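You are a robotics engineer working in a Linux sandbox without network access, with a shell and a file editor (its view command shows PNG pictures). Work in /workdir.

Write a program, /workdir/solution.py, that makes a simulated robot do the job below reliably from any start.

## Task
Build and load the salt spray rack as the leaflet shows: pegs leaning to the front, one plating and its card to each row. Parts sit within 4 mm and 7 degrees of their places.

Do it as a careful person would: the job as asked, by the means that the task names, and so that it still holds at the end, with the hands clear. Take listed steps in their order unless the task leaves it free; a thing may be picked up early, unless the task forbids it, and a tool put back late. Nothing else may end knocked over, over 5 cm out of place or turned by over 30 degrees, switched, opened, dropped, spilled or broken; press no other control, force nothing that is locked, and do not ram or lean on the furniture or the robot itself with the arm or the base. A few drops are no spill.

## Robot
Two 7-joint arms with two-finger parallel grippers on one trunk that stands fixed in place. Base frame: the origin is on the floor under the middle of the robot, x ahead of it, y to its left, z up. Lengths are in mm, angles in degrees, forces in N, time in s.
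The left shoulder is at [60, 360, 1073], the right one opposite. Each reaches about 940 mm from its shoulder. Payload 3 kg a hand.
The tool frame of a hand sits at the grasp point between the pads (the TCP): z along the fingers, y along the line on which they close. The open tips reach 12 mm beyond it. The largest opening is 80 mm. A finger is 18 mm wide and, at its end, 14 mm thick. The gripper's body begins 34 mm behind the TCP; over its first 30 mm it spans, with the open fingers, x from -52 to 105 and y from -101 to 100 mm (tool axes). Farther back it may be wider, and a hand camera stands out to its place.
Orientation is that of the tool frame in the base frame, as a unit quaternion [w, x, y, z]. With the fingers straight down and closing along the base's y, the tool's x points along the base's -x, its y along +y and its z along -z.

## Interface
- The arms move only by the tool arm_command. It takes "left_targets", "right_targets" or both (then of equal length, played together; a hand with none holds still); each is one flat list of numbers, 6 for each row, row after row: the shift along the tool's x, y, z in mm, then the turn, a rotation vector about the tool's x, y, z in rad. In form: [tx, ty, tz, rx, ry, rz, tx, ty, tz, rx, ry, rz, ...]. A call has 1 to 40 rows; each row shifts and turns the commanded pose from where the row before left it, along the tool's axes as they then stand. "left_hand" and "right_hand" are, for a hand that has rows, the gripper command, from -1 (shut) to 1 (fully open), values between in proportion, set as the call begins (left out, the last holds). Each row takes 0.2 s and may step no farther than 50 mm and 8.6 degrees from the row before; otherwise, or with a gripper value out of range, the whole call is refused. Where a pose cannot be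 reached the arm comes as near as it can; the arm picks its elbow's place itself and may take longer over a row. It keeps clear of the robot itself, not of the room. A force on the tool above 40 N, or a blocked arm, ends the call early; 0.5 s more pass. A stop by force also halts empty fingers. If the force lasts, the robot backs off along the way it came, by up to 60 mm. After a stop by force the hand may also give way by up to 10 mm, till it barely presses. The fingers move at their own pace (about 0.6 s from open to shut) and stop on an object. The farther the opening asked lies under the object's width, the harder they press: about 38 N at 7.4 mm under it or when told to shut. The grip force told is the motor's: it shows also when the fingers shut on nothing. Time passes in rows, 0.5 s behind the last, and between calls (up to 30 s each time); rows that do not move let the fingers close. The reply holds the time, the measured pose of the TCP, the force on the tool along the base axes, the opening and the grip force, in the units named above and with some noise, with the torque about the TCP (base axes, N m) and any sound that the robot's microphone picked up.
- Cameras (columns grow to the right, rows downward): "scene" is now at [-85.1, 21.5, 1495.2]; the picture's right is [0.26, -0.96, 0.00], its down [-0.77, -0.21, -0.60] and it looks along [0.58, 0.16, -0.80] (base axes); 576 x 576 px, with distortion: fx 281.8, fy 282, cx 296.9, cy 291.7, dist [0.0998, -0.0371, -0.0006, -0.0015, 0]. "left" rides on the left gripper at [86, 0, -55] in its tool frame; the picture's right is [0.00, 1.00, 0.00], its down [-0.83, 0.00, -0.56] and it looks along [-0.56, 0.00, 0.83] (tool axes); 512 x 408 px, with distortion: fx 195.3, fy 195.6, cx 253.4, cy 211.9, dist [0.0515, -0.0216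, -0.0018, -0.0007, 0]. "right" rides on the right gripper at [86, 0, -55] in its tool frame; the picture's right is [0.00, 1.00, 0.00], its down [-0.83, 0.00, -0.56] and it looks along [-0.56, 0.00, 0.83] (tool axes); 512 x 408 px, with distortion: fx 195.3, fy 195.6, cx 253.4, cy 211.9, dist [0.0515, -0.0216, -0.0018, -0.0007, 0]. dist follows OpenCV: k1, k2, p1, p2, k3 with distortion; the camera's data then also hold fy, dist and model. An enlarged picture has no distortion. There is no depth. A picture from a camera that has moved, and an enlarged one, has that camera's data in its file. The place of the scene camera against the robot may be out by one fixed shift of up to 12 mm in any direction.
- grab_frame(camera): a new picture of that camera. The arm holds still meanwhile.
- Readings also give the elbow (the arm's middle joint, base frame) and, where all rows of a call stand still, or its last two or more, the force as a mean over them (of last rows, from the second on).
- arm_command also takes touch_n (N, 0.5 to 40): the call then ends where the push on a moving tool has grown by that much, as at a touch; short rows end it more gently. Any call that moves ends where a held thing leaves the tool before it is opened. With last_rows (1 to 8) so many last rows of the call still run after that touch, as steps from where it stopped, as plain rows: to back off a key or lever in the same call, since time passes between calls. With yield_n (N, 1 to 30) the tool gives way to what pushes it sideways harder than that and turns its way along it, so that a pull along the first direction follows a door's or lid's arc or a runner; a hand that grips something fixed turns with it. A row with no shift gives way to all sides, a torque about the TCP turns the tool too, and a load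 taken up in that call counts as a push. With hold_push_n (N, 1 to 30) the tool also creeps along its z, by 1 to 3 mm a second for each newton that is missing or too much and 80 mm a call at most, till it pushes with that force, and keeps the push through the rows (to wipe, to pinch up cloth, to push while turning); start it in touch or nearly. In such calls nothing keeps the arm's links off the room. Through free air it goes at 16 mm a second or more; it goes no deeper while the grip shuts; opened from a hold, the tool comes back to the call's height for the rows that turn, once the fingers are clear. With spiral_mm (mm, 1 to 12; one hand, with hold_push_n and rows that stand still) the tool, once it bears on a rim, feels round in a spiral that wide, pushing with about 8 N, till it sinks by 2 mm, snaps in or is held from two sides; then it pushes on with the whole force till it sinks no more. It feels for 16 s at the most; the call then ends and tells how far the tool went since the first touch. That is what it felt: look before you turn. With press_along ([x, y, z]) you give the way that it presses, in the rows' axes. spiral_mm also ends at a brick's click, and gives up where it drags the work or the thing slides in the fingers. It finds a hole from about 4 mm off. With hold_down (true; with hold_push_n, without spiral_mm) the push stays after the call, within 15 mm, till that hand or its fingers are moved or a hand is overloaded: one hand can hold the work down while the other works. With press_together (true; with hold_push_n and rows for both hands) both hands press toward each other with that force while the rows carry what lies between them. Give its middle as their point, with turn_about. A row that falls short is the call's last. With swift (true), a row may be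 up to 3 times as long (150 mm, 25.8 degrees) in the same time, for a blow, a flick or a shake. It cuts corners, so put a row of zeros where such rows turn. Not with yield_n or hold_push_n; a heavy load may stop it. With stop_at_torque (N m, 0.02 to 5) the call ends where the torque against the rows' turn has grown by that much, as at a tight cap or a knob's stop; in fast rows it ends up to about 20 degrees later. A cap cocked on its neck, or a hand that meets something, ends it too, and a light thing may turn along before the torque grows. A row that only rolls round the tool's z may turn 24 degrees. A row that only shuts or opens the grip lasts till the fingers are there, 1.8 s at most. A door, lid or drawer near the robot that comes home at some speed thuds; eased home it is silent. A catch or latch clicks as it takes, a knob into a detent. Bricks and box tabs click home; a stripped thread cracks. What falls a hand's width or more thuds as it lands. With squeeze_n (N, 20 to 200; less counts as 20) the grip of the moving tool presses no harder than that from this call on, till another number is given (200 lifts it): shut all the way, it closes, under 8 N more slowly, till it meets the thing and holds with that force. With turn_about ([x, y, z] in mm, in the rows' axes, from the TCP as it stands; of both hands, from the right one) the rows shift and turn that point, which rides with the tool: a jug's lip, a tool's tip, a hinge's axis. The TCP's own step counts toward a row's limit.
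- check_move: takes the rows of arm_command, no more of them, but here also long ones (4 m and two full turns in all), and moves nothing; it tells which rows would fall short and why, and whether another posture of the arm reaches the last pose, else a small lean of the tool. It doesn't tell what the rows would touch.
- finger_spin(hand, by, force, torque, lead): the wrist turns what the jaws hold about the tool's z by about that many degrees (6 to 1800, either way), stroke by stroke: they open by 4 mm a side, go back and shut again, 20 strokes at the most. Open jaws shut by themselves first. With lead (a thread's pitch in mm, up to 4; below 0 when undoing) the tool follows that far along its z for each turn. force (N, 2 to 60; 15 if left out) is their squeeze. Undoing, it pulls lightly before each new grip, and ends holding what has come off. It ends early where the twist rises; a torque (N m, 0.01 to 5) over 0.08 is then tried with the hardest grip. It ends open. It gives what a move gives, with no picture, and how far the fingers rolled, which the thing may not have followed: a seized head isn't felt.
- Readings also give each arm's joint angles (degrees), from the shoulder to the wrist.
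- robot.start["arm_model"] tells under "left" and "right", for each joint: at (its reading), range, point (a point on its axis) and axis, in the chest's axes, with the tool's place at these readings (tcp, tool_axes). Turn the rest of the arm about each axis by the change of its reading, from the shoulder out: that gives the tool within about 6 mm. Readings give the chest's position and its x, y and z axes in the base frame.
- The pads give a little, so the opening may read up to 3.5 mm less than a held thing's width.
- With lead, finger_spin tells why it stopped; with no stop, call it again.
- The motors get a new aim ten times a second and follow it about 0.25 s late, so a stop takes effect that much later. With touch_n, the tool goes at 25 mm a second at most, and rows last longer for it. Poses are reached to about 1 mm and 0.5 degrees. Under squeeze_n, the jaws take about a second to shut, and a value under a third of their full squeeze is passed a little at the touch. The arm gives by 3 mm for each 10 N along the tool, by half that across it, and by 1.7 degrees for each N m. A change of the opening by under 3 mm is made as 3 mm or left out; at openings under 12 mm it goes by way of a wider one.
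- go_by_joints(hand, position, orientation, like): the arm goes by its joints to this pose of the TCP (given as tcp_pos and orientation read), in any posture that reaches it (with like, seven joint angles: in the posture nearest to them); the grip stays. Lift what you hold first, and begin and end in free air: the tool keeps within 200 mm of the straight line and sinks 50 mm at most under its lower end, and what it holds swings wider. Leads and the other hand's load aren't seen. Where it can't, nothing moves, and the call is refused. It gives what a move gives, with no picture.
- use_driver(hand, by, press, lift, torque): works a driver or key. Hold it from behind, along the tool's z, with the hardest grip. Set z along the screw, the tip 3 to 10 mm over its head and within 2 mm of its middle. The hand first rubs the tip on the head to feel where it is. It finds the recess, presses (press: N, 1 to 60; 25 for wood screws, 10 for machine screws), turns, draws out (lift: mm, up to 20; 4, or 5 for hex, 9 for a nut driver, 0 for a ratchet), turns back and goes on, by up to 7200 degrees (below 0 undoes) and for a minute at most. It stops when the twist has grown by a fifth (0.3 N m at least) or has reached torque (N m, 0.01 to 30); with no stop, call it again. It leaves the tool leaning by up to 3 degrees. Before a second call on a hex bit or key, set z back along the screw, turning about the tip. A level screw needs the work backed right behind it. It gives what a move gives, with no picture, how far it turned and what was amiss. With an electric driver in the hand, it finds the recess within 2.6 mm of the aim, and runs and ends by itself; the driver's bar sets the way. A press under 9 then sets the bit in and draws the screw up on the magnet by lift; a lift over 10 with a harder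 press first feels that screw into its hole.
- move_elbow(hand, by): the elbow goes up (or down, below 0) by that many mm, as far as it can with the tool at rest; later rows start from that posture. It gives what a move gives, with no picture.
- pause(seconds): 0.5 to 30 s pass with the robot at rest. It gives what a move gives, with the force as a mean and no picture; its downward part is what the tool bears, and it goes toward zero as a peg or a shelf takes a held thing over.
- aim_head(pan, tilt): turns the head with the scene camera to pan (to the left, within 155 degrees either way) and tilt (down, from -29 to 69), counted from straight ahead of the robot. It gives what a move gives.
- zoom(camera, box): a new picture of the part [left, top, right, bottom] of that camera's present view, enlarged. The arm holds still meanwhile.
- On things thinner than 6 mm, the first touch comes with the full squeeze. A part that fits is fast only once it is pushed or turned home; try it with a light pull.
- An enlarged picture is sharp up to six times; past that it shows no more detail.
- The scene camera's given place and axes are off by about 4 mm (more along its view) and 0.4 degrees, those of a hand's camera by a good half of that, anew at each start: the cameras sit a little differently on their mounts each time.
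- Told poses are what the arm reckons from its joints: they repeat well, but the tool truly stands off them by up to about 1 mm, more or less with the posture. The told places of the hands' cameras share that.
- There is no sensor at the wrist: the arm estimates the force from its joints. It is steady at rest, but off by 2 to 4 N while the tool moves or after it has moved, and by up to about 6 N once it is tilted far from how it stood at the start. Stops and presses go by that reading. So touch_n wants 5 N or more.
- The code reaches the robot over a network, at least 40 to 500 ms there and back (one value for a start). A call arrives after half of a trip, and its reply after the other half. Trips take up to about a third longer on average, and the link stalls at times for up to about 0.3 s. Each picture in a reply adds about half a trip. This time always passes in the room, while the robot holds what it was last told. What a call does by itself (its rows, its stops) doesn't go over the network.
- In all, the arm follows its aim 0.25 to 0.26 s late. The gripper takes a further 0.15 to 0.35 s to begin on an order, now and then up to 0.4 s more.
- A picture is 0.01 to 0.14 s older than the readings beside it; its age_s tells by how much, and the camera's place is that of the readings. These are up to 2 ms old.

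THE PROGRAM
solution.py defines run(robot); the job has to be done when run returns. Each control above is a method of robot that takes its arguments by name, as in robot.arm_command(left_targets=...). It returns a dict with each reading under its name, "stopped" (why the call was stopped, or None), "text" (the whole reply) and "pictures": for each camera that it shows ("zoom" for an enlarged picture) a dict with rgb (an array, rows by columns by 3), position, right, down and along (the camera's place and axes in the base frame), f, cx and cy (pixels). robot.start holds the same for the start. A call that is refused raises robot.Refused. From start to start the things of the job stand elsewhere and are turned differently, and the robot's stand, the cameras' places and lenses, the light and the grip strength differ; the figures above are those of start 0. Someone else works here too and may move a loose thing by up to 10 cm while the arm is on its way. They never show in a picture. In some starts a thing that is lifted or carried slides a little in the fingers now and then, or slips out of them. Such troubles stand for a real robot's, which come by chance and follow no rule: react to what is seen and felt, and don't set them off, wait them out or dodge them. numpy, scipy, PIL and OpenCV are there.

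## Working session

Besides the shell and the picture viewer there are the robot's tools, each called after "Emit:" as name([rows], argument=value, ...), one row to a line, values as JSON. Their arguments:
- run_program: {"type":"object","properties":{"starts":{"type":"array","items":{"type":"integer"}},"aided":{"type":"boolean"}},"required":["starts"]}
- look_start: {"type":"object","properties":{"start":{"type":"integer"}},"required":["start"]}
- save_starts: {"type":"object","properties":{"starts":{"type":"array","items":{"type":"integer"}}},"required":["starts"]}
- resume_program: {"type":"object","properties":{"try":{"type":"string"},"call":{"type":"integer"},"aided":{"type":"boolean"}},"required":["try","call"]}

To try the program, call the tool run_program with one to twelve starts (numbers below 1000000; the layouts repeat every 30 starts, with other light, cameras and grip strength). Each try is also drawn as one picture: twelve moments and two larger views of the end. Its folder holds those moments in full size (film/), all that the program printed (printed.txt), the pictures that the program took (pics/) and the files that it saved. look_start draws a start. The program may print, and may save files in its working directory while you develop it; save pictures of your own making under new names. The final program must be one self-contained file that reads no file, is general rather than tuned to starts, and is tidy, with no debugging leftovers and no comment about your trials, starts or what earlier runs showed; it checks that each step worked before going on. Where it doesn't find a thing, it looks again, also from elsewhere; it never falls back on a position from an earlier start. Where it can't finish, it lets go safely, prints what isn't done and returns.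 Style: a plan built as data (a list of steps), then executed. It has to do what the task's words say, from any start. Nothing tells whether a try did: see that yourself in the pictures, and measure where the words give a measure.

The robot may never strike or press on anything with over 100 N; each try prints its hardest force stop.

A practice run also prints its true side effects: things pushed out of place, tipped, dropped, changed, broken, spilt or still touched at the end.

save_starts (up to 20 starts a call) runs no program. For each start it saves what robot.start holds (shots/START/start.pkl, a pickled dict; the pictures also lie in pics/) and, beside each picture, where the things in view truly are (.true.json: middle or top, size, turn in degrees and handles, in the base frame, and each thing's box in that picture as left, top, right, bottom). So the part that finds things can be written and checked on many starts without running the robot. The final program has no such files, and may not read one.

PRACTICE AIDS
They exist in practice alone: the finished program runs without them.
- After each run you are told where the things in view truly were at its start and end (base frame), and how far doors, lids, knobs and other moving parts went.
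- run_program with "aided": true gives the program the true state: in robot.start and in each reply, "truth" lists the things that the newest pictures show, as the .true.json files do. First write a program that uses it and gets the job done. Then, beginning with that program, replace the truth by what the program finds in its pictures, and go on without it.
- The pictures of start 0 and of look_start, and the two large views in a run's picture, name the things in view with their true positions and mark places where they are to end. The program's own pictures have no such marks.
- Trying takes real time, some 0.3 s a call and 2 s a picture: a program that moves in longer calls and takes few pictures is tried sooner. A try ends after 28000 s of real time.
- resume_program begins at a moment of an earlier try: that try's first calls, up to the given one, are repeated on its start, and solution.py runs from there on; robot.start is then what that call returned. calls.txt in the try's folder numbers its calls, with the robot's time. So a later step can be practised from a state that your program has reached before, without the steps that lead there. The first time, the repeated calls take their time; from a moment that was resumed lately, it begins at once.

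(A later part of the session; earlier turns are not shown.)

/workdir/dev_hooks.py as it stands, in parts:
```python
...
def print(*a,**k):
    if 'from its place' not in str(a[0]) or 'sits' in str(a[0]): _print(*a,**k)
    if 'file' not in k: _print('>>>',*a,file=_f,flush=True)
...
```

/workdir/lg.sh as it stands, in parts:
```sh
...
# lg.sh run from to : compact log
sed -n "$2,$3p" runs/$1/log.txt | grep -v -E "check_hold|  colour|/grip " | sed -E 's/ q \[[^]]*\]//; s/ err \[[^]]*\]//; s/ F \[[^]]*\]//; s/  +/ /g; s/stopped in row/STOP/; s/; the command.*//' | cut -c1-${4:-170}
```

Emit:
run_program(starts=[140,143], aided=true)

```text
start 140: the program ran to its end; ended at 811 s after 509 calls; force stops 0; side effects: none; picture: runs/050_start140/film.png
truly, at the start (base frame, mm): grey rack base middle [537.0, 131.0, 761.0], turned -96.0 degrees; stepped rack end middle [386.0, 178.0, 790.0], turned 1.0 degrees; stepped rack end middle [410.0, 10.0, 790.0], turned 0.0 degrees; peg bar middle [518.0, 314.0, 768.0], turned 5.0 degrees; silver test nut middle [485.0, -127.0, 768.0], turned -88.0 degrees; silver test nut middle [435.0, -128.0, 768.0], turned -88.0 degrees; silver test nut middle [437.0, -224.0, 768.0], turned -88.0 degrees; silver test nut middle [535.0, -125.0, 768.0], turned -88.0 degrees; blue lot card middle [669.0, -291.0, 775.0], turned -96.0 degrees; peg bar middle [531.0, 373.0, 768.0], turned 3.0 degrees; gold test nut middle [537.0, -221.0, 768.0], turned -88.0 degrees; gold test nut middle [487.0, -223.0, 768.0], turned -88.0 degrees; gold test nut middle [586.0, -172.0, 768.0], turned -88.0 degrees; gold test nut middle [536.0, -173.0, 768.0], turned -88.0 degrees; red lot card middle [679.0, -191.0, 775.0],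 turned -96.0 degrees; peg bar middle [493.0, 448.0, 768.0], turned -179.0 degrees
truly, at the end (base frame, mm): grey rack base middle [537.0, 131.0, 761.0], turned -96.0 degrees; stepped rack end middle [548.0, 235.0, 800.0], turned -96.0 degrees; stepped rack end middle [526.0, 26.0, 800.0], turned -96.0 degrees; peg bar middle [587.0, 126.0, 846.0], turned -96.0 degrees; silver test nut middle [484.0, 134.0, 819.0], turned -37.0 degrees; silver test nut middle [491.0, 210.0, 818.0], turned -96.0 degrees; silver test nut middle [480.0, 96.0, 819.0], turned -96.0 degrees; silver test nut middle [487.0, 172.0, 819.0], turned -97.0 degrees; blue lot card middle [480.0, 58.0, 829.0], turned -96.0 degrees; peg bar middle [488.0, 135.0, 806.0], turned -96.0 degrees; gold test nut middle [529.0, 91.0, 839.0], turned -96.0 degrees; gold test nut middle [537.0, 168.0, 839.0], turned -96.0 degrees; gold test nut middle [533.0, 129.0, 839.0], turned -96.0 degrees; gold test nut middle [541.0, 206.0, 839.0], turned -96.0 degrees; red lot card middle [530.0, 53.0, 849.0], turned -96.0 degrees; peg bar middle [538.0, 129.0, 826.0], turned -96.0 degrees
front bar: the part slipped out of the fingers
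gold nut 3: the part slipped out of the fingers
The rack is built and loaded.
real 1308 s

start 143: the program ran to its end; ended at 571 s after 466 calls; force stops 0; side effects: none; picture: runs/050_start143/film.png
truly, at the start (base frame, mm): grey rack base middle [458.0, 82.0, 761.0], turned -88.0 degrees; stepped rack end middle [319.0, 187.0, 790.0], turned -15.0 degrees; stepped rack end middle [307.0, 15.0, 790.0], turned -5.0 degrees; peg bar middle [419.0, 290.0, 768.0], turned 0.0 degrees; silver test nut middle [371.0, -147.0, 768.0], turned -90.0 degrees; silver test nut middle [321.0, -147.0, 768.0], turned -90.0 degrees; silver test nut middle [320.0, -243.0, 768.0], turned -90.0 degrees; silver test nut middle [421.0, -147.0, 768.0], turned -90.0 degrees; blue lot card middle [602.0, -286.0, 775.0], turned -102.0 degrees; peg bar middle [417.0, 366.0, 768.0], turned 2.0 degrees; gold test nut middle [420.0, -243.0, 768.0], turned -90.0 degrees; gold test nut middle [370.0, -243.0, 768.0], turned -90.0 degrees; gold test nut middle [470.0, -196.0, 768.0], turned -90.0 degrees; gold test nut middle [420.0, -195.0, 768.0], turned -90.0 degrees; red lot card middle [622.0, -188.0, 775.0], turned -102.0 degrees; peg bar middle [449.0, 439.0, 768.0], turned 175.0 degrees
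truly, at the end (base frame, mm): grey rack base middle [458.0, 82.0, 761.0], turned -88.0 degrees; stepped rack end middle [455.0, 187.0, 800.0], turned -88.0 degrees; stepped rack end middle [462.0, -23.0, 800.0], turned -88.0 degrees; peg bar middle [458.0, 82.0, 826.0], turned -88.0 degrees; silver test nut middle [402.0, 157.0, 819.0], turned -88.0 degrees; silver test nut middle [404.0, 80.0, 819.0], turned -88.0 degrees; silver test nut middle [406.0, 43.0, 819.0], turned -88.0 degrees; silver test nut middle [403.0, 118.0, 819.0], turned -89.0 degrees; blue lot card middle [411.0, 3.0, 829.0], turned -88.0 degrees; peg bar middle [409.0, 80.0, 806.0], turned -88.0 degrees; gold test nut middle [454.0, 83.0, 839.0], turned -88.0 degrees; gold test nut middle [455.0, 45.0, 838.0], turned -88.0 degrees; gold test nut middle [451.0, 158.0, 838.0], turned -89.0 degrees; gold test nut middle [453.0, 120.0, 838.0], turned -89.0 degrees; red lot card middle [460.0, 5.0, 849.0], turned -88.0 degrees; peg bar middle [509.0, 84.0, 846.0], turned -88.0 degrees
The rack is built and loaded.
real 968 s
```

```bash
cd /workdir && grep -n "pads" runs/050_start140/log.txt; awk '/to_seat.* w 24.0/{n=NR} {a[NR]=$0} END{}' /dev/null; N=$(grep -n "silver nut 4" runs/050_start140/log.txt | head -1 | cut -d: -f1); sed -n "$N,\$p" runs/050_start140/log.txt | grep -E "aim|check_hold|insert/feel|seize|confirm|sight|>>>|to_seat" | sed -E 's/ q \[[^]]*\]//; s/  +/ /g; s/stopped in row/STOP/; s/; the command.*//' | cut -c1-150 | head -75
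```

```text
7:  fit#1 calibrate pads [ 0.5 -0.8  4.1  0.  -0.   0. ] sup 1.00 f 623
12:  fit#2 calibrate pads [ 1.5  2.   6.  -0.   0.  -0.1] sup 0.93 f 618
>>> silver nut 4: 1.3 mm and 0.9 degrees from its place
 to_seat right [ 677.8 -241. 794.8 -14.6 -0. 180. ] tilt 0 w 24.0 cramp 1.6 -> [578.6 47.8 889. -6.2 0. 180. ] tilt 0 w 24.0 cramp 5.2 1.6s
698s r seize/travel/go 13 [ 676.4 -241.6 858.9] err [-1.2 1. 0.9 -0.1 0. 0.2] w 22.6 0.1 F [1.2, 0.7, 0.8] 
700s r take/seize/grip 1 [ 676.4 -241.3 859.1] err [-0.1 -0.3 -0.2 0.3 -0.2 -0. ] w 31.5 0.1 F [0.9, -0.2, 1.6] 
 fit#297 sight card [-4.6 1. 0.3 0. -0. 9. ] sup 0.98 f 980
704s r take/seize/feel 16 [ 673.2 -239.6 795.4] err [-0.1 -0.3 -0.3 -0.2 0. 0.1] w 31.5 0.1 F [0.0, 1.9, 2.0] 
 fit#298 sight card [ 0.1 -0.2 -0.3 0. 0. -0. ] sup 0.96 f 886
707s r take/seize/grip 1 [ 673.2 -239.8 795.4] err [0. 0.2 0. 0. 0.1 0. ] w 23.4 36.2 F [-0.2, 1.9, 2.3] 
 fit#299 check_hold card [-0. -0. -0. 0. -0. 0.] sup 0.55 f 796
 fit#300 check_hold card [-0. -0. -0.6 0. -1.5 -0. ] sup 0.96 f 796
 fit#301 check_hold card [ 0. 0. -0.6 0.2 -1.7 0.1] sup 0.96 f 796
 fit#302 check_hold card [ 0.6 -0. -0.9 0. -2.1 -0. ] sup 0.96 f 796
 fit#303 check_hold card [ 0.5 0.1 -0.9 0.3 -2. 0.3] sup 0.94 f 796
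 fit#304 aim bar [-0.7 2.8 0.6 0.1 -0.1 0.2] sup 0.69 f 345
718s r see_through/insert/feel 7 [577.7 50.3 910.5] err [0. 0.1 0.1 0.1 0.2 0.2] w 23.4 36.2 F [-1.3, 0.0, 1.7] 
 fit#305 check_hold card [ 0. 0. 0. 0. -0. 0.] sup 0.90 f 800
 fit#306 check_hold card [ 0. -0. 0. -0. -0.1 0. ] sup 0.90 f 800
 fit#307 check_hold card [ 0. 0. 0. 0. -0.2 0.1] sup 0.90 f 800
 fit#308 check_hold card [ 0.7 0. -0.4 -0. -0.6 0. ] sup 0.90 f 800
 fit#309 check_hold card [ 0.8 0. -0.5 0. -0.7 0.2] sup 0.90 f 800
 fit#310 aim bar [-0.1 -0.2 0.2 -0. -0.1 -0.2] sup 0.90 f 229
722s r see_through/insert/feel 10 [577.4 50.2 889.3] err [-0.2 0.2 -1.1 0. -0.4 -0. ] w 23.4 36.1 F [-1.5, 0.1, 1.1] 
>>> green card: 0.8 mm and 0.5 degrees from its place
 to_seat right [ 682.9 -190.9 795.2 -8.3 -30. 180. ] tilt 30 w 24.0 cramp 1.2 -> [528.2 55.8 869. -6.2 -30. 180. ] tilt 30 w 24.0 cramp 6.1 0.9s
730s r seize/travel/go 8 [ 682.7 -191.4 860.2] err [-0.2 0.5 -0.1 -0.2 0.1 -0.1] w 30.2 0.1 F [-0.2, 0.2, 1.4] 
 fit#313 sight card [-4.5 0.4 -0.6 0.1 -0. 2.7] sup 0.93 f 980
734s r take/seize/feel 14 [ 678.1 -189.4 795.3] err [-0. -1.1 -0.9 0.2 0. 0.3] w 30.2 0.0 F [1.0, 1.7, 1.0] 
 fit#314 sight card [-0. 0. -0.1 0.1 -0. 0. ] sup 0.95 f 980
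736s r take/seize/grip 1 [ 678. -189.7 794.9] err [-0.3 0.3 0.3 -0.1 0. -0. ] w 23.4 34.5 F [1.7, 2.0, 0.8] 
 fit#315 check_hold card [-0. 0. -0. -0. -0.1 -0. ] sup 0.90 f 980
 fit#316 check_hold card [ 0. 0. 0.3 -0. -0.6 -0. ] sup 0.88 f 980
 fit#317 check_hold card [ 0. -0. 0.3 -0. -0.7 -0. ] sup 0.88 f 980
 fit#318 check_hold card [ 0.2 0. 0.2 -0. -0.7 -0. ] sup 0.88 f 980
 fit#319 check_hold card [ 0.2 -0. 0.2 -0.1 -0.7 -0. ] sup 0.88 f 980
 fit#320 aim bar [ 0.3 -2.5 -0.6 0.1 -0.1 0.3] sup 0.88 f 457
746s r see_through/insert/feel 7 [527.8 53.1 889.8] err [-0.3 0.2 0.3 -0. -0.2 -0. ] w 23.0 34.5 F [0.7, 1.2, 2.9] 
 fit#321 check_hold card [-0. 0. -0. -0. -0. -0.] sup 0.98 f 980
 fit#322 check_hold card [ 0. 0. 0.4 -0. -0.6 -0. ] sup 0.80 f 980
 fit#323 check_hold card [ 0. -0. 0.2 -1. 4.7 -1.4] sup 0.65 f 980
 fit#324 check_hold card [-4.3 0. 2.9 -0. 6.2 -0. ] sup 0.94 f 980
 fit#325 check_hold card [-4.4 -0.2 3. -0.4 6.3 -0.6] sup 0.95 f 980
 fit#326 aim bar [ 0.5 0.2 0. 0. -0.1 -0. ] sup 0.79 f 313
750s r see_through/insert/feel 10 [528.2 53.3 870. ] err [ 0.4 0.2 -1.1 0.1 0.3 0.1] w 23.0 33.8 F [0.7, -1.2, 2.8] 
>>> red card: 1.1 mm and 1.4 degrees from its place
 to_seat right [ 671. -290.1 794.6 -5.7 -0. -180. ] tilt 0 w 24.0 cramp 0.0 -> [479.2 58.7 849. -6. 0. 180. ] tilt 0 w 24.0 cramp 5.2 1.7s
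758s r seize/travel/go 13 [ 670.4 -290.1 860. ] err [-0.6 0.1 -0.4 -0. -0. 0.1] w 30.1 0.1 F [0.2, -0.5, 1.8] 
 fit#329 sight card [-2.4 0.5 -0. 0. 0. 0.2] sup 0.95 f 980
763s r take/seize/feel 14 [ 668.3 -289.7 794.5] err [-0.4 0.1 0.1 -0. 0. 0.2] w 30.1 0.1 F [0.2, 0.6, 3.0] 
 fit#330 sight card [-0.2 -0.5 -0. 0. 0. -0.1] sup 0.97 f 882
765s r take/seize/grip 1 [ 668.2 -289.7 794.8] err [-0.1 0. -0.3 0. 0. -0. ] w 23.4 36.3 F [0.2, 0.5, 2.9] 
 fit#331 check_hold card [-0.1 -0.1 -0.1 0.1 -0. -0. ] sup 0.71 f 790
 fit#332 check_hold card [-0. -0.1 -0.4 0.1 -1.2 -0. ] sup 0.94 f 790
 fit#333 check_hold card [ 0. 0. -0.4 0.6 -1.4 -0.1] sup 0.92 f 790
 fit#334 check_hold card [ 0.9 -0.1 -1. 0.1 -2. -0. ] sup 0.91 f 790
 fit#335 check_hold card [ 1. 0.1 -1. 0.8 -2.1 0.2] sup 0.91 f 790
 fit#336 aim bar [-0.8 0.3 -0.2 0.1 -0.1 0.1] sup 0.81 f 340
774s r see_through/insert/feel 8 [478.5 58.3 869.4] err [ 0.4 0.4 -0.1 0.2 -0.2 0.2] w 23.4 36.6 F [1.3, 1.1, 2.1] 
 fit#337 check_hold card [-0. -0. 0. 0.1 -0.1 -0. ] sup 0.96 f 793
 fit#338 check_hold card [ 0. -0. 0. 0.1 -0.2 -0. ] sup 0.96 f 793
 fit#339 check_hold card [ 0. 0. 0. 0.3 -0.3 -0.2] sup 0.96 f 793
 fit#340 check_hold card [ 0.9 -0. -0.5 0.1 -0.9 -0. ] sup 0.96 f 793
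 fit#341 check_hold card [ 0.9 0.1 -0.5 0.4 -0.9 -0.1] sup 0.95 f 793
 fit#342 aim bar [ 0.3 -0.5 0. -0. -0. -0.2] sup 0.90 f 224
778s r see_through/insert/feel 10 [478.1 58.5 847.9] err [-0.4 -0.1 -0.4 -0.1 -0.2 -0. ] w 23.4 36.3 F [1.8, 0.2, 4.1] 
>>> blue card: 0.6 mm and 0.6 degrees from its place
>>> black nut 1: 1.5 mm and 0.5 degrees from its place
>>> black nut 2: 0.9 mm and 0.4 degrees from its place
>>> black nut 3: 0.9 mm and 0.5 degrees from its place
>>> black nut 4: 1.6 mm and 0.5 degrees from its place
>>> green card: 1.0 mm and 0.4 degrees from its place
>>> silver nut 1: 1.1 mm and 0.8 degrees from its place
>>> silver nut 2: 1.0 mm and 1.5 degrees from its place
>>> silver nut 3: 0.7 mm and 1.2 degrees from its place
>>> silver nut 4: 0.8 mm and 0.7 degrees from its place
>>> blue card: 0.5 mm and 0.3 degrees from its place
```

```bash
cd /workdir && sed -n 523,531p runs/049_start140/calls.txt | tr '\n' ';' && cat > solution.py <<'E'
import numpy as np
def run(robot):
    s = robot.start
    print({k: s.get(k) for k in ("stopped", "right_contact_force", "right_tcp_pos", "right_width", "right_orientation")})
    r = robot.grab_frame(camera="right")
    for t in r["truth"]:
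        if "blue" in t["name"] or "bar" in t["name"]:
            print({k: v for k, v in t.items() if k not in ("box", "size")})
E
```

```text
523 848.6 s arm_command;524 849.0 s zoom;525 849.7 s zoom;526 852.6 s arm_command;527 853.9 s arm_command;528 854.3 s zoom;529 855.0 s zoom;530 858.1 s arm_command;531 859.4 s arm_command;
```

Emit:
resume_program(try="runs/049_start140", call=526, aided=true)

```text
start 140: the program ran to its end; ended at 853 s after 1 calls; force stops 0; side effects: sr card0 is still touched; picture: runs/051_start140/film.png
truly, at the start (base frame, mm): grey rack base middle [537.0, 131.0, 761.0], turned -96.0 degrees; stepped rack end middle [386.0, 178.0, 790.0], turned 1.0 degrees; stepped rack end middle [410.0, 10.0, 790.0], turned 0.0 degrees; peg bar middle [518.0, 314.0, 768.0], turned 5.0 degrees; silver test nut middle [485.0, -127.0, 768.0], turned -88.0 degrees; silver test nut middle [435.0, -128.0, 768.0], turned -88.0 degrees; silver test nut middle [437.0, -224.0, 768.0], turned -88.0 degrees; silver test nut middle [535.0, -125.0, 768.0], turned -88.0 degrees; blue lot card middle [669.0, -291.0, 775.0], turned -96.0 degrees; peg bar middle [531.0, 373.0, 768.0], turned 3.0 degrees; gold test nut middle [537.0, -221.0, 768.0], turned -88.0 degrees; gold test nut middle [487.0, -223.0, 768.0], turned -88.0 degrees; gold test nut middle [586.0, -172.0, 768.0], turned -88.0 degrees; gold test nut middle [536.0, -173.0, 768.0], turned -88.0 degrees; red lot card middle [679.0, -191.0, 775.0], turned -96.0 degrees; peg bar middle [493.0, 448.0, 768.0], turned -179.0 degrees
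truly, at the end (base frame, mm): grey rack base middle [537.0, 131.0, 761.0], turned -96.0 degrees; stepped rack end middle [549.0, 235.0, 800.0], turned -96.0 degrees; stepped rack end middle [527.0, 26.0, 800.0], turned -96.0 degrees; peg bar middle [588.0, 126.0, 846.0], turned -96.0 degrees; silver test nut middle [492.0, 212.0, 818.0], turned -96.0 degrees; silver test nut middle [480.0, 98.0, 819.0], turned 143.0 degrees; silver test nut middle [484.0, 136.0, 818.0], turned -96.0 degrees; silver test nut middle [488.0, 174.0, 818.0], turned -96.0 degrees; blue lot card middle [481.0, 59.0, 841.0], turned -96.0 degrees; peg bar middle [488.0, 136.0, 806.0], turned -96.0 degrees; gold test nut middle [530.0, 94.0, 839.0], turned -96.0 degrees; gold test nut middle [538.0, 170.0, 838.0], turned -96.0 degrees; gold test nut middle [534.0, 132.0, 839.0], turned -96.0 degrees; gold test nut middle [541.0, 207.0, 838.0], turned -96.0 degrees; red lot card middle [531.0, 54.0, 849.0], turned -96.0 degrees; peg bar middle [538.0, 131.0, 826.0], turned -96.0 degrees
{'stopped': "stopped in row 9 (right hand): the force on the tool changed by as much as was asked; the commanded pose now lies on the row's line, as far along as the tool got", 'right_contact_force': [0.5, 0.8, 1.0], 'right_tcp_pos': [480.2, 59.8, 860.8], 'right_width': 23.0, 'right_orientation': [0.002, 0.998, -0.054, 0.01]}
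{'name': 'peg bar', 'centre': [588.0, 126.0, 846.0], 'yaw': -96.0, 'tilt': 0, 'foot_top_z': [828.0, 864.0]}
{'name': 'blue lot card', 'centre': [481.0, 59.0, 841.0], 'yaw': -96.0, 'tilt': 1, 'foot_top_z': [821.0, 861.0]}
{'name': 'peg bar', 'centre': [488.0, 136.0, 806.0], 'yaw': -96.0, 'tilt': 0, 'foot_top_z': [788.0, 824.0]}
{'name': 'peg bar', 'centre': [538.0, 131.0, 826.0], 'yaw': -96.0, 'tilt': 0, 'foot_top_z': [808.0, 844.0]}
```

```bash
cd /workdir && ls && cat build.sh && wc -l src/*.py && cat src/60_job.py
```

```text
__pycache__
b1.py
b2.py
b3.py
b4.py
b5.py
bases.pkl
body.py
build.sh
cam0.py
col.py
dev_hooks.py
devlib.py
drop2_hooks.py
drop3_hooks.py
drop_hooks.py
ed.py
endm.png
endm.py
exp1.py
exp2.py
exp3.py
exp4.py
fg2.py
fg3.py
fg4.py
fg5.py
fitgeo.py
hl.py
hs.py
lg.sh
m.png
m2.png
mkres.py
mont.py
o1.txt
o2.txt
off.py
off2.py
off3.py
off4.py
off5.py
off6.py
off7.py
off_base.py
ov.py
pics
runs
shots
slips.py
solution.py
solution_040.py
src
src_v1
src_v2
src_v3
src_v4
src_v5
src_v6
src_v7
src_v8
start0
summ.py
t1.py
t10.py
t11.py
t12.py
t13.py
t14.py
t15.py
t16.py
t2.py
t3.py
t4.py
t5.py
t6.py
t7.py
t8.py
t9.py
vt.py
w2.py
w3.py
w4.py
w5.py
w6.py
w7.py
wall.py
worlds.pkl
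#!/bin/bash
cd /workdir
if [ "$1" = final ]; then cat src/*.py > solution.py; else cat src/*.py dev_hooks.py > solution.py; fi
python3 -m py_compile solution.py && wc -l solution.py
  200 src/10_geometry.py
   88 src/20_parts.py
  147 src/25_plan.py
  316 src/30_vision.py
  199 src/40_arm.py
  314 src/50_bench.py
  589 src/60_job.py
 1853 total


# ---------------------------------------------------------------- choosing grasps and places

def cheapest(options, extra, count, patience=500):
    """The cheapest options, which begin with a cost, once a further cost that is slow to reckon has been added."""
    ranked = []
    for cost, *option in sorted(options, key=lambda o: o[0])[:patience]:
        if len(ranked) >= count and cost > ranked[count - 1][0]:
            break
        ranked.append((cost + extra(*option), *option))
        ranked.sort(key=lambda o: o[0])
    return ranked[:count]


def stands(place):
    return abs(place[2, 2]) > 0.9


def way_out(place, tool):
    """The way in which the hand comes to a part and leaves it: along the part's axis if it stands, else along the fingers."""
    up = place[:3, 2] * np.sign(place[2, 2]) if stands(place) else -tool[:3, 2]
    return unit(up - (up @ tool[:3, 1]) * tool[:3, 1])


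@dataclass(eq=False)
class Reach:
    """A grasp on a part at some place."""
    place: np.ndarray
    grasp: Grasp
    part: Part = None
    cramp: float = None

    def __post_init__(self):
        self.tool = self.place @ self.grasp.pose
        self.slant = (tilt(self.tool) / 25) ** 2

    def raised(self, height):
        return pose(*height * way_out(self.place, self.tool)) @ self.tool


class Planner:
    """Weighs grasps and places by the room that they leave the hand and the reach that they ask of the arm."""
    STEEPEST, AFFORDABLE = 66.0, 45.0

    def __init__(self, bench):
        self.bench = bench
        self.mishaps = []

    def reaches(self, kind, grasp, place, part=None):
        found = [Reach(place @ symmetry, grasp, part) for symmetry in kind.symmetries]
        return [reach for reach in found if tilt(reach.tool) < self.STEEPEST]

    def cramp(self, reach, ignoring=()):
        """A cost for how little room the open hand has at the grasp and on its way there, and for mishaps with it."""
        if reach.cramp is None:
            bench, gape = self.bench, reach.grasp.gape
            x, _, z = -way_out(reach.place, reach.tool) @ reach.tool[:3, :3]
            coming, stopped = (Body(swept_hand(gape, 3 * round(np.degrees(np.arctan2(x, z)) / 3)), reach.raised(height))
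                               for height in (0, reach.grasp.slack))
            room = min(12, 4 * bench.top.clearance(stopped, 3) + 4)
            if reach.part:
                room = min(room, 4 * reach.part.clearance(Body(hand_solid(gape), reach.tool), 3) + 2)
            for thing in [*bench.shoulders, *bench.things(reach.part, *ignoring)]:
                room = min(room, 3 * stopped.clearance(thing, 3) + 3 if thing.solid in (TRAY, STAND, BASE) else coming.clearance(thing, 12))
            failures = sum(away < 8 and turn < 12 for away, turn in (gap(reach.tool, tool) for tool in self.mishaps))
            reach.cramp = ((12 - room) / 4) ** 2 + 10 * max(0, 1 - room) + 8 * failures + 15 * bench.dips_into_clutter(stopped)
        return reach.cramp

    def effort(self, arm, reach, before):
        """A cost for bringing the tool to a grasp from where it was before."""
        spins = [arm.spin_and_tilt(tool)[0] for tool in (before, reach.tool)]
        return arm.strain(reach.tool) + reach.slant + gap(before, reach.tool)[0] / 200 + abs(spins[1] - spins[0]) / 120

    def first_in_reach(self, ranked, limit):
        for cost, arm, take, *put in ranked:
            if cost < limit:
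                self.bench.call_on(arm)
                if arm.can_reach([T for reach in (take, *put) for T in (reach.raised(60), reach.tool, reach.raised(60))]):
                    return arm, take, *put
        return None

    def to_seat(self, parts, goal):
        """The arm and the grasps, at one of the parts and at the goal, of the best way to put it in; None if there is none."""
        kind, options = parts[0].kind, []
        for grasp in kind.grasps:
            takes = [take for part in parts for take in self.reaches(kind, grasp, part.pose, part)]
            puts = self.reaches(kind, grasp, goal)
            for arm in self.bench.arms:
                first, second = ([(self.effort(arm, r, arm.pose), arm.spin_and_tilt(r.tool)[0], r) for r in reaches] for reaches in (takes, puts))
                options += [(grasp.cost + a + b + abs(s - t) / 90 + np.linalg.norm(take.tool[:3, 3] - put.tool[:3, 3]) / 150, arm, take, put)
                            for (a, s, take), (b, t, put) in itertools.product(first, second)]
        return self.first_in_reach(cheapest(options, lambda arm, take, put: self.cramp(take) + self.cramp(put), 10), self.AFFORDABLE)

    def to_take(self, parts, grasps):
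        """The arm and the grasp of the best way to take one of the parts; None if there is none."""
        options = [(grasp.cost + self.detour(part.kind, grasp) + self.effort(arm, take, arm.pose), arm, take)
                   for part, grasp, arm in itertools.product(parts, grasps, self.bench.arms)
                   for take in self.reaches(part.kind, grasp, part.pose, part)]
        return self.first_in_reach(cheapest(options, lambda arm, take: self.cramp(take), 10), 1.5 * self.AFFORDABLE)

    def in_the_way(self, parts):
        """The loose parts that keep the hand from the best grasp on one of the parts."""
        kind, others = parts[0].kind, [other for other in self.bench.loose if other not in parts]
        options = [(self.promise(kind, take), take) for part in parts for take in self.all_reaches(kind, part.pose, part)]
        for _, take in cheapest(options, lambda take: self.cramp(take, others), 1):
            hand = Body(hand_solid(take.grasp.gape), take.tool)
            return [other for other in others if hand.clearance(other, 3) < 3]
        return []

    def all_reaches(self, kind, place, part=None):
        return [reach for grasp in kind.grasps + kind.rough_grasps for reach in self.reaches(kind, grasp, place, part)]

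    def promise(self, kind, take):
        """A cost for a grasp that is still to come, with whichever arm suits it."""
        return take.grasp.cost + take.slant + self.detour(kind, take.grasp) + min(arm.strain(take.tool) for arm in self.bench.arms)

    def next_grasp(self, kind, place, *ignoring):
        """A cost for the best grasp on a part that comes to lie at that place."""
        takes = [(self.promise(kind, take), take) for take in self.all_reaches(kind, place)]
        return min((cost for cost, _ in cheapest(takes, lambda take: self.cramp(take, ignoring), 1)), default=np.inf)

    @functools.cache
    def detour(self, kind, grasp):
        """A cost for the setting down that a grasp needs before the part can be put in."""
        return 0 if grasp in kind.grasps else min((cost for cost, *_ in self.stances(kind, grasp)), default=np.inf)

    def stances(self, kind, grasp):
        """The ways to set a part down over the origin from that grasp, best first: a cost, the grasp, and how the part will rest."""
        found, hand = [], hand_solid(grasp.gape)

        def lowered(place):
            body = Body(kind.solid, place)
            return pose(*-body.centre[:2], -body.corners[:, 2].min()) @ place
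        for rest, lean, symmetry in itertools.product(kind.rests, both_ways((0, kind.lean)), kind.symmetries):
            reach = Reach(lowered(rest @ symmetry @ grasp.pose @ pose(pitch=lean) @ inv(grasp.pose)), grasp)
            if tilt(reach.tool) < self.STEEPEST:
                room = self.bench.top.clearance(Body(hand, pose(500, 0, BENCH) @ reach.tool), 8)
                if room > -1.5:
                    cost = (kind.wobble if rest is kind.rests[0] else 25) + abs(lean) / 6 + reach.slant + (8 - room) / 2
                    found.append((cost, reach, lowered(rest @ symmetry)))
        return sorted(found, key=lambda f: f[0])

    def to_bench(self, arm):
        """The grasp at the best free place for what the arm holds: one from which it can be taken up well again."""
        bench, kind = self.bench, arm.part.kind
        _, stance, rest = [*self.stances(kind, Grasp(inv(arm.hold), arm.grasp.width, slack=arm.grasp.slack)), *self.stances(kind, arm.grasp)][0]
        outline = apply(rest, kind.solid.points[::len(kind.solid.points) // 60 + 1])
        spots = box(*(np.arange(low + 30, high - 20, 24) for low, high in bench.area), (0,))[:, :2]
        distance_to_edge, options = bench.level_ground(), []
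        rooms = {yaw: distance_to_edge(spots[:, None] + apply(pose(yaw=yaw), outline)[:, :2]).min(1) for yaw in range(0, 360, 30)}
        for n in np.flatnonzero(np.max([*rooms.values()], axis=0) > 8):
            ground, z = bench.ground_under(*spots[n])
            if ground is None or ground.solid in (TRAY, BASE):
                cost = sum(np.linalg.norm(spots[n] - body.centre[:2]) for body in (arm.held, bench.rack["base"])) / 100
                cost += max(0, bench.area[0][0] + 90 - spots[n, 0]) / 10 - 4 * (kind is NUTS and ground is not None and ground.solid is TRAY)
                for yaw in (yaw for yaw in rooms if rooms[yaw][n] > 8):
                    there = pose(*spots[n], z, yaw)
                    put = Reach(there @ stance.place, stance.grasp)
                    options.append((cost + max(0, 35 - rooms[yaw][n]) / 4 + self.effort(arm, put, arm.pose), put, there @ rest))

        def crowding(put, _):
            return self.cramp(put) + 100 * (min(Body(kind.solid, pose(z=3) @ put.place).clearance(thing, 1) for thing in bench.things()) < 1)
        roomy = cheapest(options, crowding, 150)
        ranked = cheapest(roomy, lambda put, place: self.next_grasp(kind, place), 10)
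        choice = self.first_in_reach([(cost, arm, put) for cost, put, _ in ranked], 3 * self.AFFORDABLE)
        if choice is None:
            raise Setback("there is no free place on the bench")
        return choice[1]

    def slides(self, part):
        """Level shifts that take a part over free ground, never toward an edge of the bench."""
        bench, raised = self.bench, part.moved(pose(z=1.5))
        others = bench.things(part)
        rooms = [min(1, raised.clearance(other, 1)) - 0.5 for other in others]
        low, high = np.array(bench.area).T
        low, high = np.minimum(low + 40, part.centre[:2]), np.maximum(high - 40, part.centre[:2])
        for angle in np.radians(np.arange(0, 360, 15)):
            for length in range(4, 150, 4):
                shift = pose(length * np.cos(angle), length * np.sin(angle))
                body = raised.moved(shift)
                if (body.centre[:2] < low).any() or (body.centre[:2] > high).any() \
                        or any(body.clearance(other, 1) < room for other, room in zip(others, rooms)):
                    break
                if length in (20, 40, 64, 100, 148):
                    yield shift

    def to_nudge(self, part):
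        """The arm and the fingertip's poses at both ends of the best way to drag a part to where it can be grasped; None if there is none."""
        bench, top = self.bench, pose(*part.centre[:2], part.corners[:, 2].max())
        shifts = [(gap(pose(), shift)[0] / 30 + (60 - min(part.moved(shift).clearance(thing, 60) for thing in bench.things(part))) / 4, shift)
                  for shift in self.slides(part)]
        shifts = cheapest(shifts, lambda shift: self.next_grasp(part.kind, shift @ part.pose, part), 8, patience=25)
        touches = [Reach(top, grasp) for grasp in fingertip_touches()]
        touches = [min((touch.grasp.cost + self.effort(arm, touch, arm.pose), n, touch) for n, arm in enumerate(bench.arms)) for touch in touches]
        touches = cheapest(touches, lambda n, touch: self.cramp(touch, [part]), 12, patience=4000)
        options = [(a + b, bench.arms[n], touch, Reach(shift @ top, touch.grasp)) for (a, n, touch), (b, shift) in itertools.product(touches, shifts)]

        def passage(arm, touch, end):
            way = [Reach(top + share * (end.place - top), touch.grasp) for share in (0.2, 0.4, 0.6, 0.8, 1.0)]
            return max(self.cramp(reach, [part]) for reach in way) + arm.strain(end.tool)
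        return self.first_in_reach(cheapest(options, passage, 10), 3 * self.AFFORDABLE)

    def stand_shift(self, card, group, home, enough):
        """The small slide of the stand, first in the group, that gives one of its cards the most room; None if it has enough."""
        bench, stand, distance_to_edge = self.bench, group[0], self.bench.level_ground(*self.bench.things())

        def tightness(move):
            takes = [(take.grasp.cost + take.slant, take) for grasp in CARDS.grasps for take in self.reaches(CARDS, grasp, move @ card.pose)]
            return cheapest(takes, lambda take: self.cramp(take, group), 1)[0][0]

        def is_free(body):
            return all(body.clearance(thing, 3) >= 3 for thing in bench.things(*group)) and distance_to_edge(body.corners[:, :2]).min() > 0
        present = tightness(pose())
        if present < enough:
            return None
        shifts = [(x, y) for x in range(0, -41, -10) for y in range(0, -41, -10) if np.hypot(x, y) < 42]
        places = [pose(x, y) @ home @ pose(yaw=yaw) for x, y in shifts for yaw in (-11, 0, 11, 22)]
        moves = [(np.dot(gap(stand.pose, place), (1 / 30, 1 / 18)), place @ inv(stand.pose)) for place in places if is_free(Body(STAND, place))]
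        for cost, move in cheapest(moves, tightness, 1):
            return move if cost < present - 1 else None
        return None


# ---------------------------------------------------------------- the job

class Job:
    APPROACH, LIFT, HOVER, PRESS = 65.0, 35.0, 8.0, 2.5
    ATTEMPTS, ROUNDS = 9, 2
    OFF, TURNED = 3.2, 5.5
    SLIDES = ((0.15, 0.15, 0.15, 0.2, 0.2, 0.2), (0.2, 0.15, 5, 0.2, 1, 0.2), (0.2, 0.3, 5, 3, 4, 4),
              (4, 0.15, 5, 0.2, 6, 0.2), (4, 1, 5, 4, 8, 8))

    def __init__(self, robot):
        self.bench = Bench(robot)
        self.planner = Planner(self.bench)
        self.arm = self.bench.arms[0]
        self.symmetry = self.stand_home = self.spot = None
< truncated lines 340-395 >
...  """Lifts the held part; near an edge of the bench, it is drawn inward as soon as it is free."""
        arm, (front, back) = self.arm, self.bench.area[0]
        x, straight = arm.held.centre[0], pose(*self.LIFT * up) @ arm.pose
        top = pose(np.clip(front + 70 - x, 0, 20) - np.clip(x - back + 120, 0, 35)) @ straight
        for free in (pose(*height * up) @ arm.pose for height in (4, 10, 16, 22)):
            if gap(top, straight)[0] > 5 and all(self.bench.room(arm.bodies(T), 3) > 2 for T in arm.between(free, top, step=3)):
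                return arm.go([free, top])
        arm.go([straight])

    def check_hold(self, thrift=0.04):
        """Looks whether the part has slid in the fingers; a freer slide has to explain the picture better by thrift."""
        arm = self.arm
        view = arm.look(padded([arm.held], 8))
        fits = [fit([arm.held], [view], arm.pose, spread, self.bench.things()) for spread in self.SLIDES]
        best = max(fits, key=lambda f: f.support - thrift * fits.index(f))
        if best.support < self.least - 0.2:
            raise Setback("the part does not lie in the fingers as it did")
        arm.hold = inv(arm.pose) @ best.move @ arm.held.pose

    def release(self, way):
        arm = self.arm
        arm.part = None
        arm.grip(arm.grasp.gape - 1)
        arm.go([pose(*50 * way) @ arm.pose])

    # -- making room

    def set_down(self):
        """Lowers the held part onto a free place until it touches, lets go and looks how it lies."""
        arm = self.arm
        with contextlib.suppress(Setback):
            self.check_hold()
        put = self.planner.to_bench(arm)
        self.bench.travel(arm, pose(z=self.LIFT) @ put.tool)
        self.spot = put.tool[:3, 3]
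        arm.feel([pose(z=-12) @ put.tool], step=3, force=7)
        self.leave()

    def leave(self):
        body = self.arm.held
        self.release(way_out(body.pose, self.arm.pose))
        self.bench.review(body.centre, body.span, Bench.LIKELY)

    def move_aside(self, parts):
        """Takes one of the parts to a free place and stands it up there if it can; failing that, a neighbour that hems it in."""
        choice = self.planner.to_take(parts, parts[0].kind.grasps + parts[0].kind.rough_grasps)
        for other in () if choice else self.planner.in_the_way(parts):
            choice = choice or self.planner.to_take([other], other.kind.grasps + other.kind.rough_grasps)
        if choice is None:
            return self.nudge(parts[0])
        self.take(*choice)
        self.set_down()

    def nudge(self, part):
        """Puts a fingertip on a part that no grasp has room for, drags it into the open and looks how it lies."""
        bench, choice, planned = self.bench, self.planner.to_nudge(part), part.centre
        self.spot = planned
        if choice is None:
            bench.loose.remove(part)
            raise Setback("the part lies out of the hand's reach")
        arm, touch, end = choice
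        self.arm, shift = arm, end.place @ inv(touch.place)
        bench.travel(arm, touch.raised(self.APPROACH))
        arm.grip(touch.grasp.gape)
        self.sight(part, touch.tool, 3.0, self.least - 0.1, 0.25)
        tool = pose(*part.centre - planned) @ touch.tool
        if not arm.feel([Reach(tool @ inv(touch.grasp.pose), touch.grasp).raised(self.APPROACH - 15), pose(z=6) @ tool], force=7):
            arm.feel([pose(z=BENCH + 3 - part.corners[:, 2].max()) @ tool], step=2, force=7)
        if arm.pose[2, 3] > tool[2, 3] + 3:
            raise self.mishap(touch.tool, "the hand touched something on its way down")
        pressing = pose(z=-self.PRESS) @ arm.pose
        arm.feel([pressing, shift @ pressing], force=25)
        self.spot = planned + arm.pose[:3, 3] - pressing[:3, 3]
        arm.go([Reach(arm.pose @ inv(touch.grasp.pose), touch.grasp).raised(self.APPROACH)])
        bench.loose.remove(part)
        bench.review((planned + self.spot) / 2, part.span + np.linalg.norm(self.spot - planned) / 2, Bench.LIKELY)

    def free_card(self, card):
        """Slides the stand a little, by one of its cards, as long as that card has too little room for the hand."""
        bench, stand = self.bench, self.bench.fixtures.get("stand")
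        cards = [part for part in bench.loose if stand and part.kind is CARDS and stand.surrounds(part.pose[:3, 3], 0) and part.pose[2, 2] > 0.98]
        for enough in (5, 10, 10) if card in cards else ():
            self.stand_home = stand.pose if self.stand_home is None else self.stand_home
            move = self.planner.stand_shift(card, [stand, *cards], self.stand_home, enough)
            choice = None if move is None else self.planner.to_take(cards, CARDS.grasps)
            if not choice:
                return
            self.seize(*choice)
            self.drag_stand(move, [stand, *cards], choice[1].grasp)

    def drag_stand(self, move, group, grasp):
        """Moves the hand that grips a card in the stand, lets go and looks where the stand has come to."""
        bench, arm, start = self.bench, self.arm, self.arm.pose
        arm.feel([move @ start], step=3)
        for body in group:
            body.pose = level(arm.pose @ inv(start), start[:3, 3]) @ body.pose
        arm.grip(grasp.gape)
        arm.go([pose(z=self.APPROACH) @ arm.pose])
        view = arm.look(padded(group, 15))
        result = fit(group, [view], pose(*start[:3, 3]), (3, 3, 1, 0.2, 0.2, 5), bench.things(*group))
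        for body in group:
            body.pose = level(result.move, start[:3, 3]) @ body.pose

    # -- putting in

    def guides(self, step):
        return [self.bench.rack[name] for name in step.guides]

    def landmarks(self, step):
        """The step's guides, and what has been put on them already."""
        rack = self.bench.rack
        return self.guides(step) + [rack[other.name] for other in PLAN if other.guides == step.guides and other.name in rack]

    def aim(self, step, guides, shift):
        """The seat as the hand's camera shows it."""
        bench, arm = self.bench, self.arm
        goal = self.goal(step) @ self.symmetry
        view = arm.look(padded([Body(step.kind.solid, goal)], 45))
        view.disregard(arm.held)
        result = fit(guides, [view], pose(*goal[:3, 3]), (shift, shift, 1.0, 0.2, 0.2, shift / 3), [*bench.things(*guides), arm.held])
        if result.support < self.least - 0.1:
            raise Setback("the rack is not where it was seen")
        bench.shift_rack(level(result.move, goal[:3, 3]))
        return result.move @ goal

    def insert(self, step):
        bench, arm, hover = self.bench, self.arm, step.kind.depth + self.HOVER
        outward = inv(self.symmetry)[:3, 2]

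        def over(seat, height):
            return seat @ pose(*height * outward) @ inv(arm.hold)
        bench.travel(arm, over(self.goal(step) @ self.symmetry, hover + 30))
        self.spot = self.goal(step)[:3, 3]
        self.check_hold()
        seat = self.aim(step, self.landmarks(step), 2.0)
        if arm.feel([over(seat, hover + 20), over(seat, hover)]):
            raise self.mishap(over(seat, 0), "the part touched something over its seat")
        for force, thrift in ((12, 0.04), (20, 0.015)):
            self.check_hold(thrift)
            seat = self.aim(step, self.guides(step), 0.8)
            arm.feel([over(seat, hover - 4), over(seat, -1.0)], step=2.5, force=force)
            if (inv(seat) @ arm.held.pose)[:3, 3] @ outward < 2.0:
                break
            arm.feel([over(seat, hover)], force=25)
        else:
            raise self.mishap(over(seat, 0), "the part does not go home")
        bench.rack[step.name] = Part(step.kind.solid, self.goal(step) @ self.symmetry, step.colour, step.kind)
        self.release(seat[:3, :3] @ outward)

    def measure(self, arm, step, part):
        """The part as a fresh look shows it against its guides; None if it is not near its seat."""
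        bench, guides = self.bench, self.landmarks(step)
        view = arm.look(padded([part], 40))
        rack = fit(guides, [view], pose(*part.centre), (1.5, 2, 1, 0.2, 0.2, 0.3), [part, *bench.things(*guides)])
        seen = part.moved(rack.move)
        own = fit([seen], [view], pose(*seen.centre), (1.2, 1.2, 1.2, *[80 / part.solid.size] * 3), bench.things())
        seen = seen.moved(own.move)
        if own.support < 0.45 or view.colour_share(seen, part.colour, bench.things()) < 0.2:
            return None
        return Part(part.solid, inv(rack.move) @ seen.pose, part.colour, part.kind, askew=True)

    def verify(self, step, arm):
        """Makes sure that a step's part is home, by a second look from elsewhere if the first leaves doubt."""
        bench = self.bench
        expected = bench.rack.pop(step.name)
        places = [Body(expected.solid, self.goal(step) @ symmetry) for symmetry in step.kind.symmetries]
        for again in (False, True):
            if again:
                bench.rack[step.name] = expected
                arm = bench.overlook(expected.centre, 30)
                del bench.rack[step.name]
            part = self.measure(arm, step, expected)
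            if part:
                off, turned = np.linalg.norm(places[0].centre - part.centre), min(gap(place.pose, part.pose)[1] for place in places)
                if off < self.OFF and turned < self.TURNED:
                    bench.rack[step.name] = expected
                    print(f"{step.name}: {off:.1f} mm and {turned:.1f} degrees from its place")
                    return
        if part:
            bench.loose.append(part)
            raise Setback(f"the part sits {off:.1f} mm and {turned:.1f} degrees from its place")
        raise Setback("the part is not at its place")

    # -- the steps

    def fetch(self, step):
        """Takes up a part for the step, with a grasp that can put it in."""
        seated = Body(step.kind.solid, self.goal(step))
        for _ in range(5):
            parts = [part for part in self.bench.loose if part.kind is step.kind and part.colour == step.colour]
            if not parts:
                raise Setback("no such part is in sight")
            blocking = [part for part in self.bench.loose if part.centre[2] > BENCH + 25 and part.clearance(seated, 14) < 14][:1]
            choice = None
            if set(blocking) <= set(parts):
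                self.free_card(parts[0])
                choice = self.planner.to_seat(blocking or parts, seated.pose)
            if choice:
                arm, take, put = choice
                self.symmetry = inv(seated.pose) @ put.place
                return self.take(arm, take)
            self.move_aside(blocking or parts)
        raise Setback("the part cannot be brought into a pose to be put in")

    def recover(self, step):
        """Draws the hand out of whatever went wrong and looks at what has changed there, then farther and farther round."""
        arm, bench = self.arm, self.bench
        tip = arm.pose[:3, 3]
        if bench.room(arm.bodies(arm.pose), 20) < 20:
            arm.feel([pose(z=40) @ arm.pose], step=15, force=25)
        if arm.part:
            self.fumbles += 1
            return self.set_down() if self.symmetry is None or self.fumbles > 2 else bench.find_rack()
        seated = Part(step.kind.solid, self.goal(step), step.colour, step.kind)
        if self.spot is not None:
            if bench.missing(step.kind, step.colour) > 0 and np.linalg.norm(self.spot - seated.centre) < 60:
                bench.rack[step.name] = seated
                with contextlib.suppress(Setback):
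                    return self.verify(step, bench.overlook(seated.centre, 30))
            bench.review(self.spot, seated.span + 50)
            if bench.missing(step.kind, step.colour) > 0:
                bench.review((self.spot + tip) / 2, 200)
        if bench.missing(step.kind, step.colour) > 0:
            bench.take_stock(min(Bench.SURE, self.least))

    def see_through(self, step):
        """Does a step, over again after each setback; tells whether its part is home."""
        searches, self.spot = 0, None
        for attempt in range(self.ATTEMPTS):
            self.least = 0.7 - 0.025 * attempt
            with self.reporting(step.name):
                if attempt:
                    self.recover(step)
                    searches += self.bench.missing(step.kind, step.colour) > 0
                if step.name not in self.bench.rack:
                    if not self.arm.part:
                        self.symmetry = None
                        self.fetch(step)
                    self.insert(step)
                    self.verify(step, self.arm)
                return True
            if searches >= 2:
                break
        self.empty_hand()
        return False

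    def empty_hand(self):
        """Sets down what the hand still holds: on a free place, or else on whatever lies right under it."""
        arm = self.arm
        for _ in range(3):
            with self.reporting("setting down"):
                if arm.part:
                    self.set_down()
        with self.reporting("letting go"):
            if arm.part and arm.feel([pose(z=BENCH - 12 - arm.held.corners[:, 2].min()) @ arm.pose], force=7):
                self.leave()

    def prepare(self):
        """Finds the base and the parts, with the head turned another way each time that this fails."""
        for pan in (None, 0, 30, -25):
            with self.reporting("looking over the bench"):
                if pan is not None:
                    self.bench.turn_head(pan)
                self.bench.survey()
                return self.bench.take_stock()
        self.bench.rack.clear()

    def inspect(self):
        """Looks once more at the load, and strikes from the rack what is no longer home."""
        steps = [step for step in PLAN if step.kind in (NUTS, CARDS) and step.name in self.bench.rack]
        for guides, row in itertools.groupby(sorted(steps, key=lambda step: step.guides), key=lambda step: step.guides):
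            for n, step in enumerate(row):
                with self.reporting(step.name):
                    if n == 0:
                        self.arm = self.bench.overlook(self.bench.rack[guides[0]].centre, 70)
                    self.verify(step, self.arm)

    def run(self):
        rack = self.bench.rack
        self.prepare()
        for _ in range(self.ROUNDS):
            for step in PLAN if "base" in rack and not self.arm.part else ():
                if step.name not in rack and not self.see_through(step):
                    break
            self.inspect()
            if all(step.name in rack for step in PLAN):
                break
        for arm in self.bench.arms:
            with self.reporting("clearing the hands"):
                self.bench.park(arm)
        undone = [step.name for step in PLAN if step.name not in rack]
        print("Not done: " + ", ".join(undone) if undone else "The rack is built and loaded.")


def run(robot):
    Job(robot).run()
```

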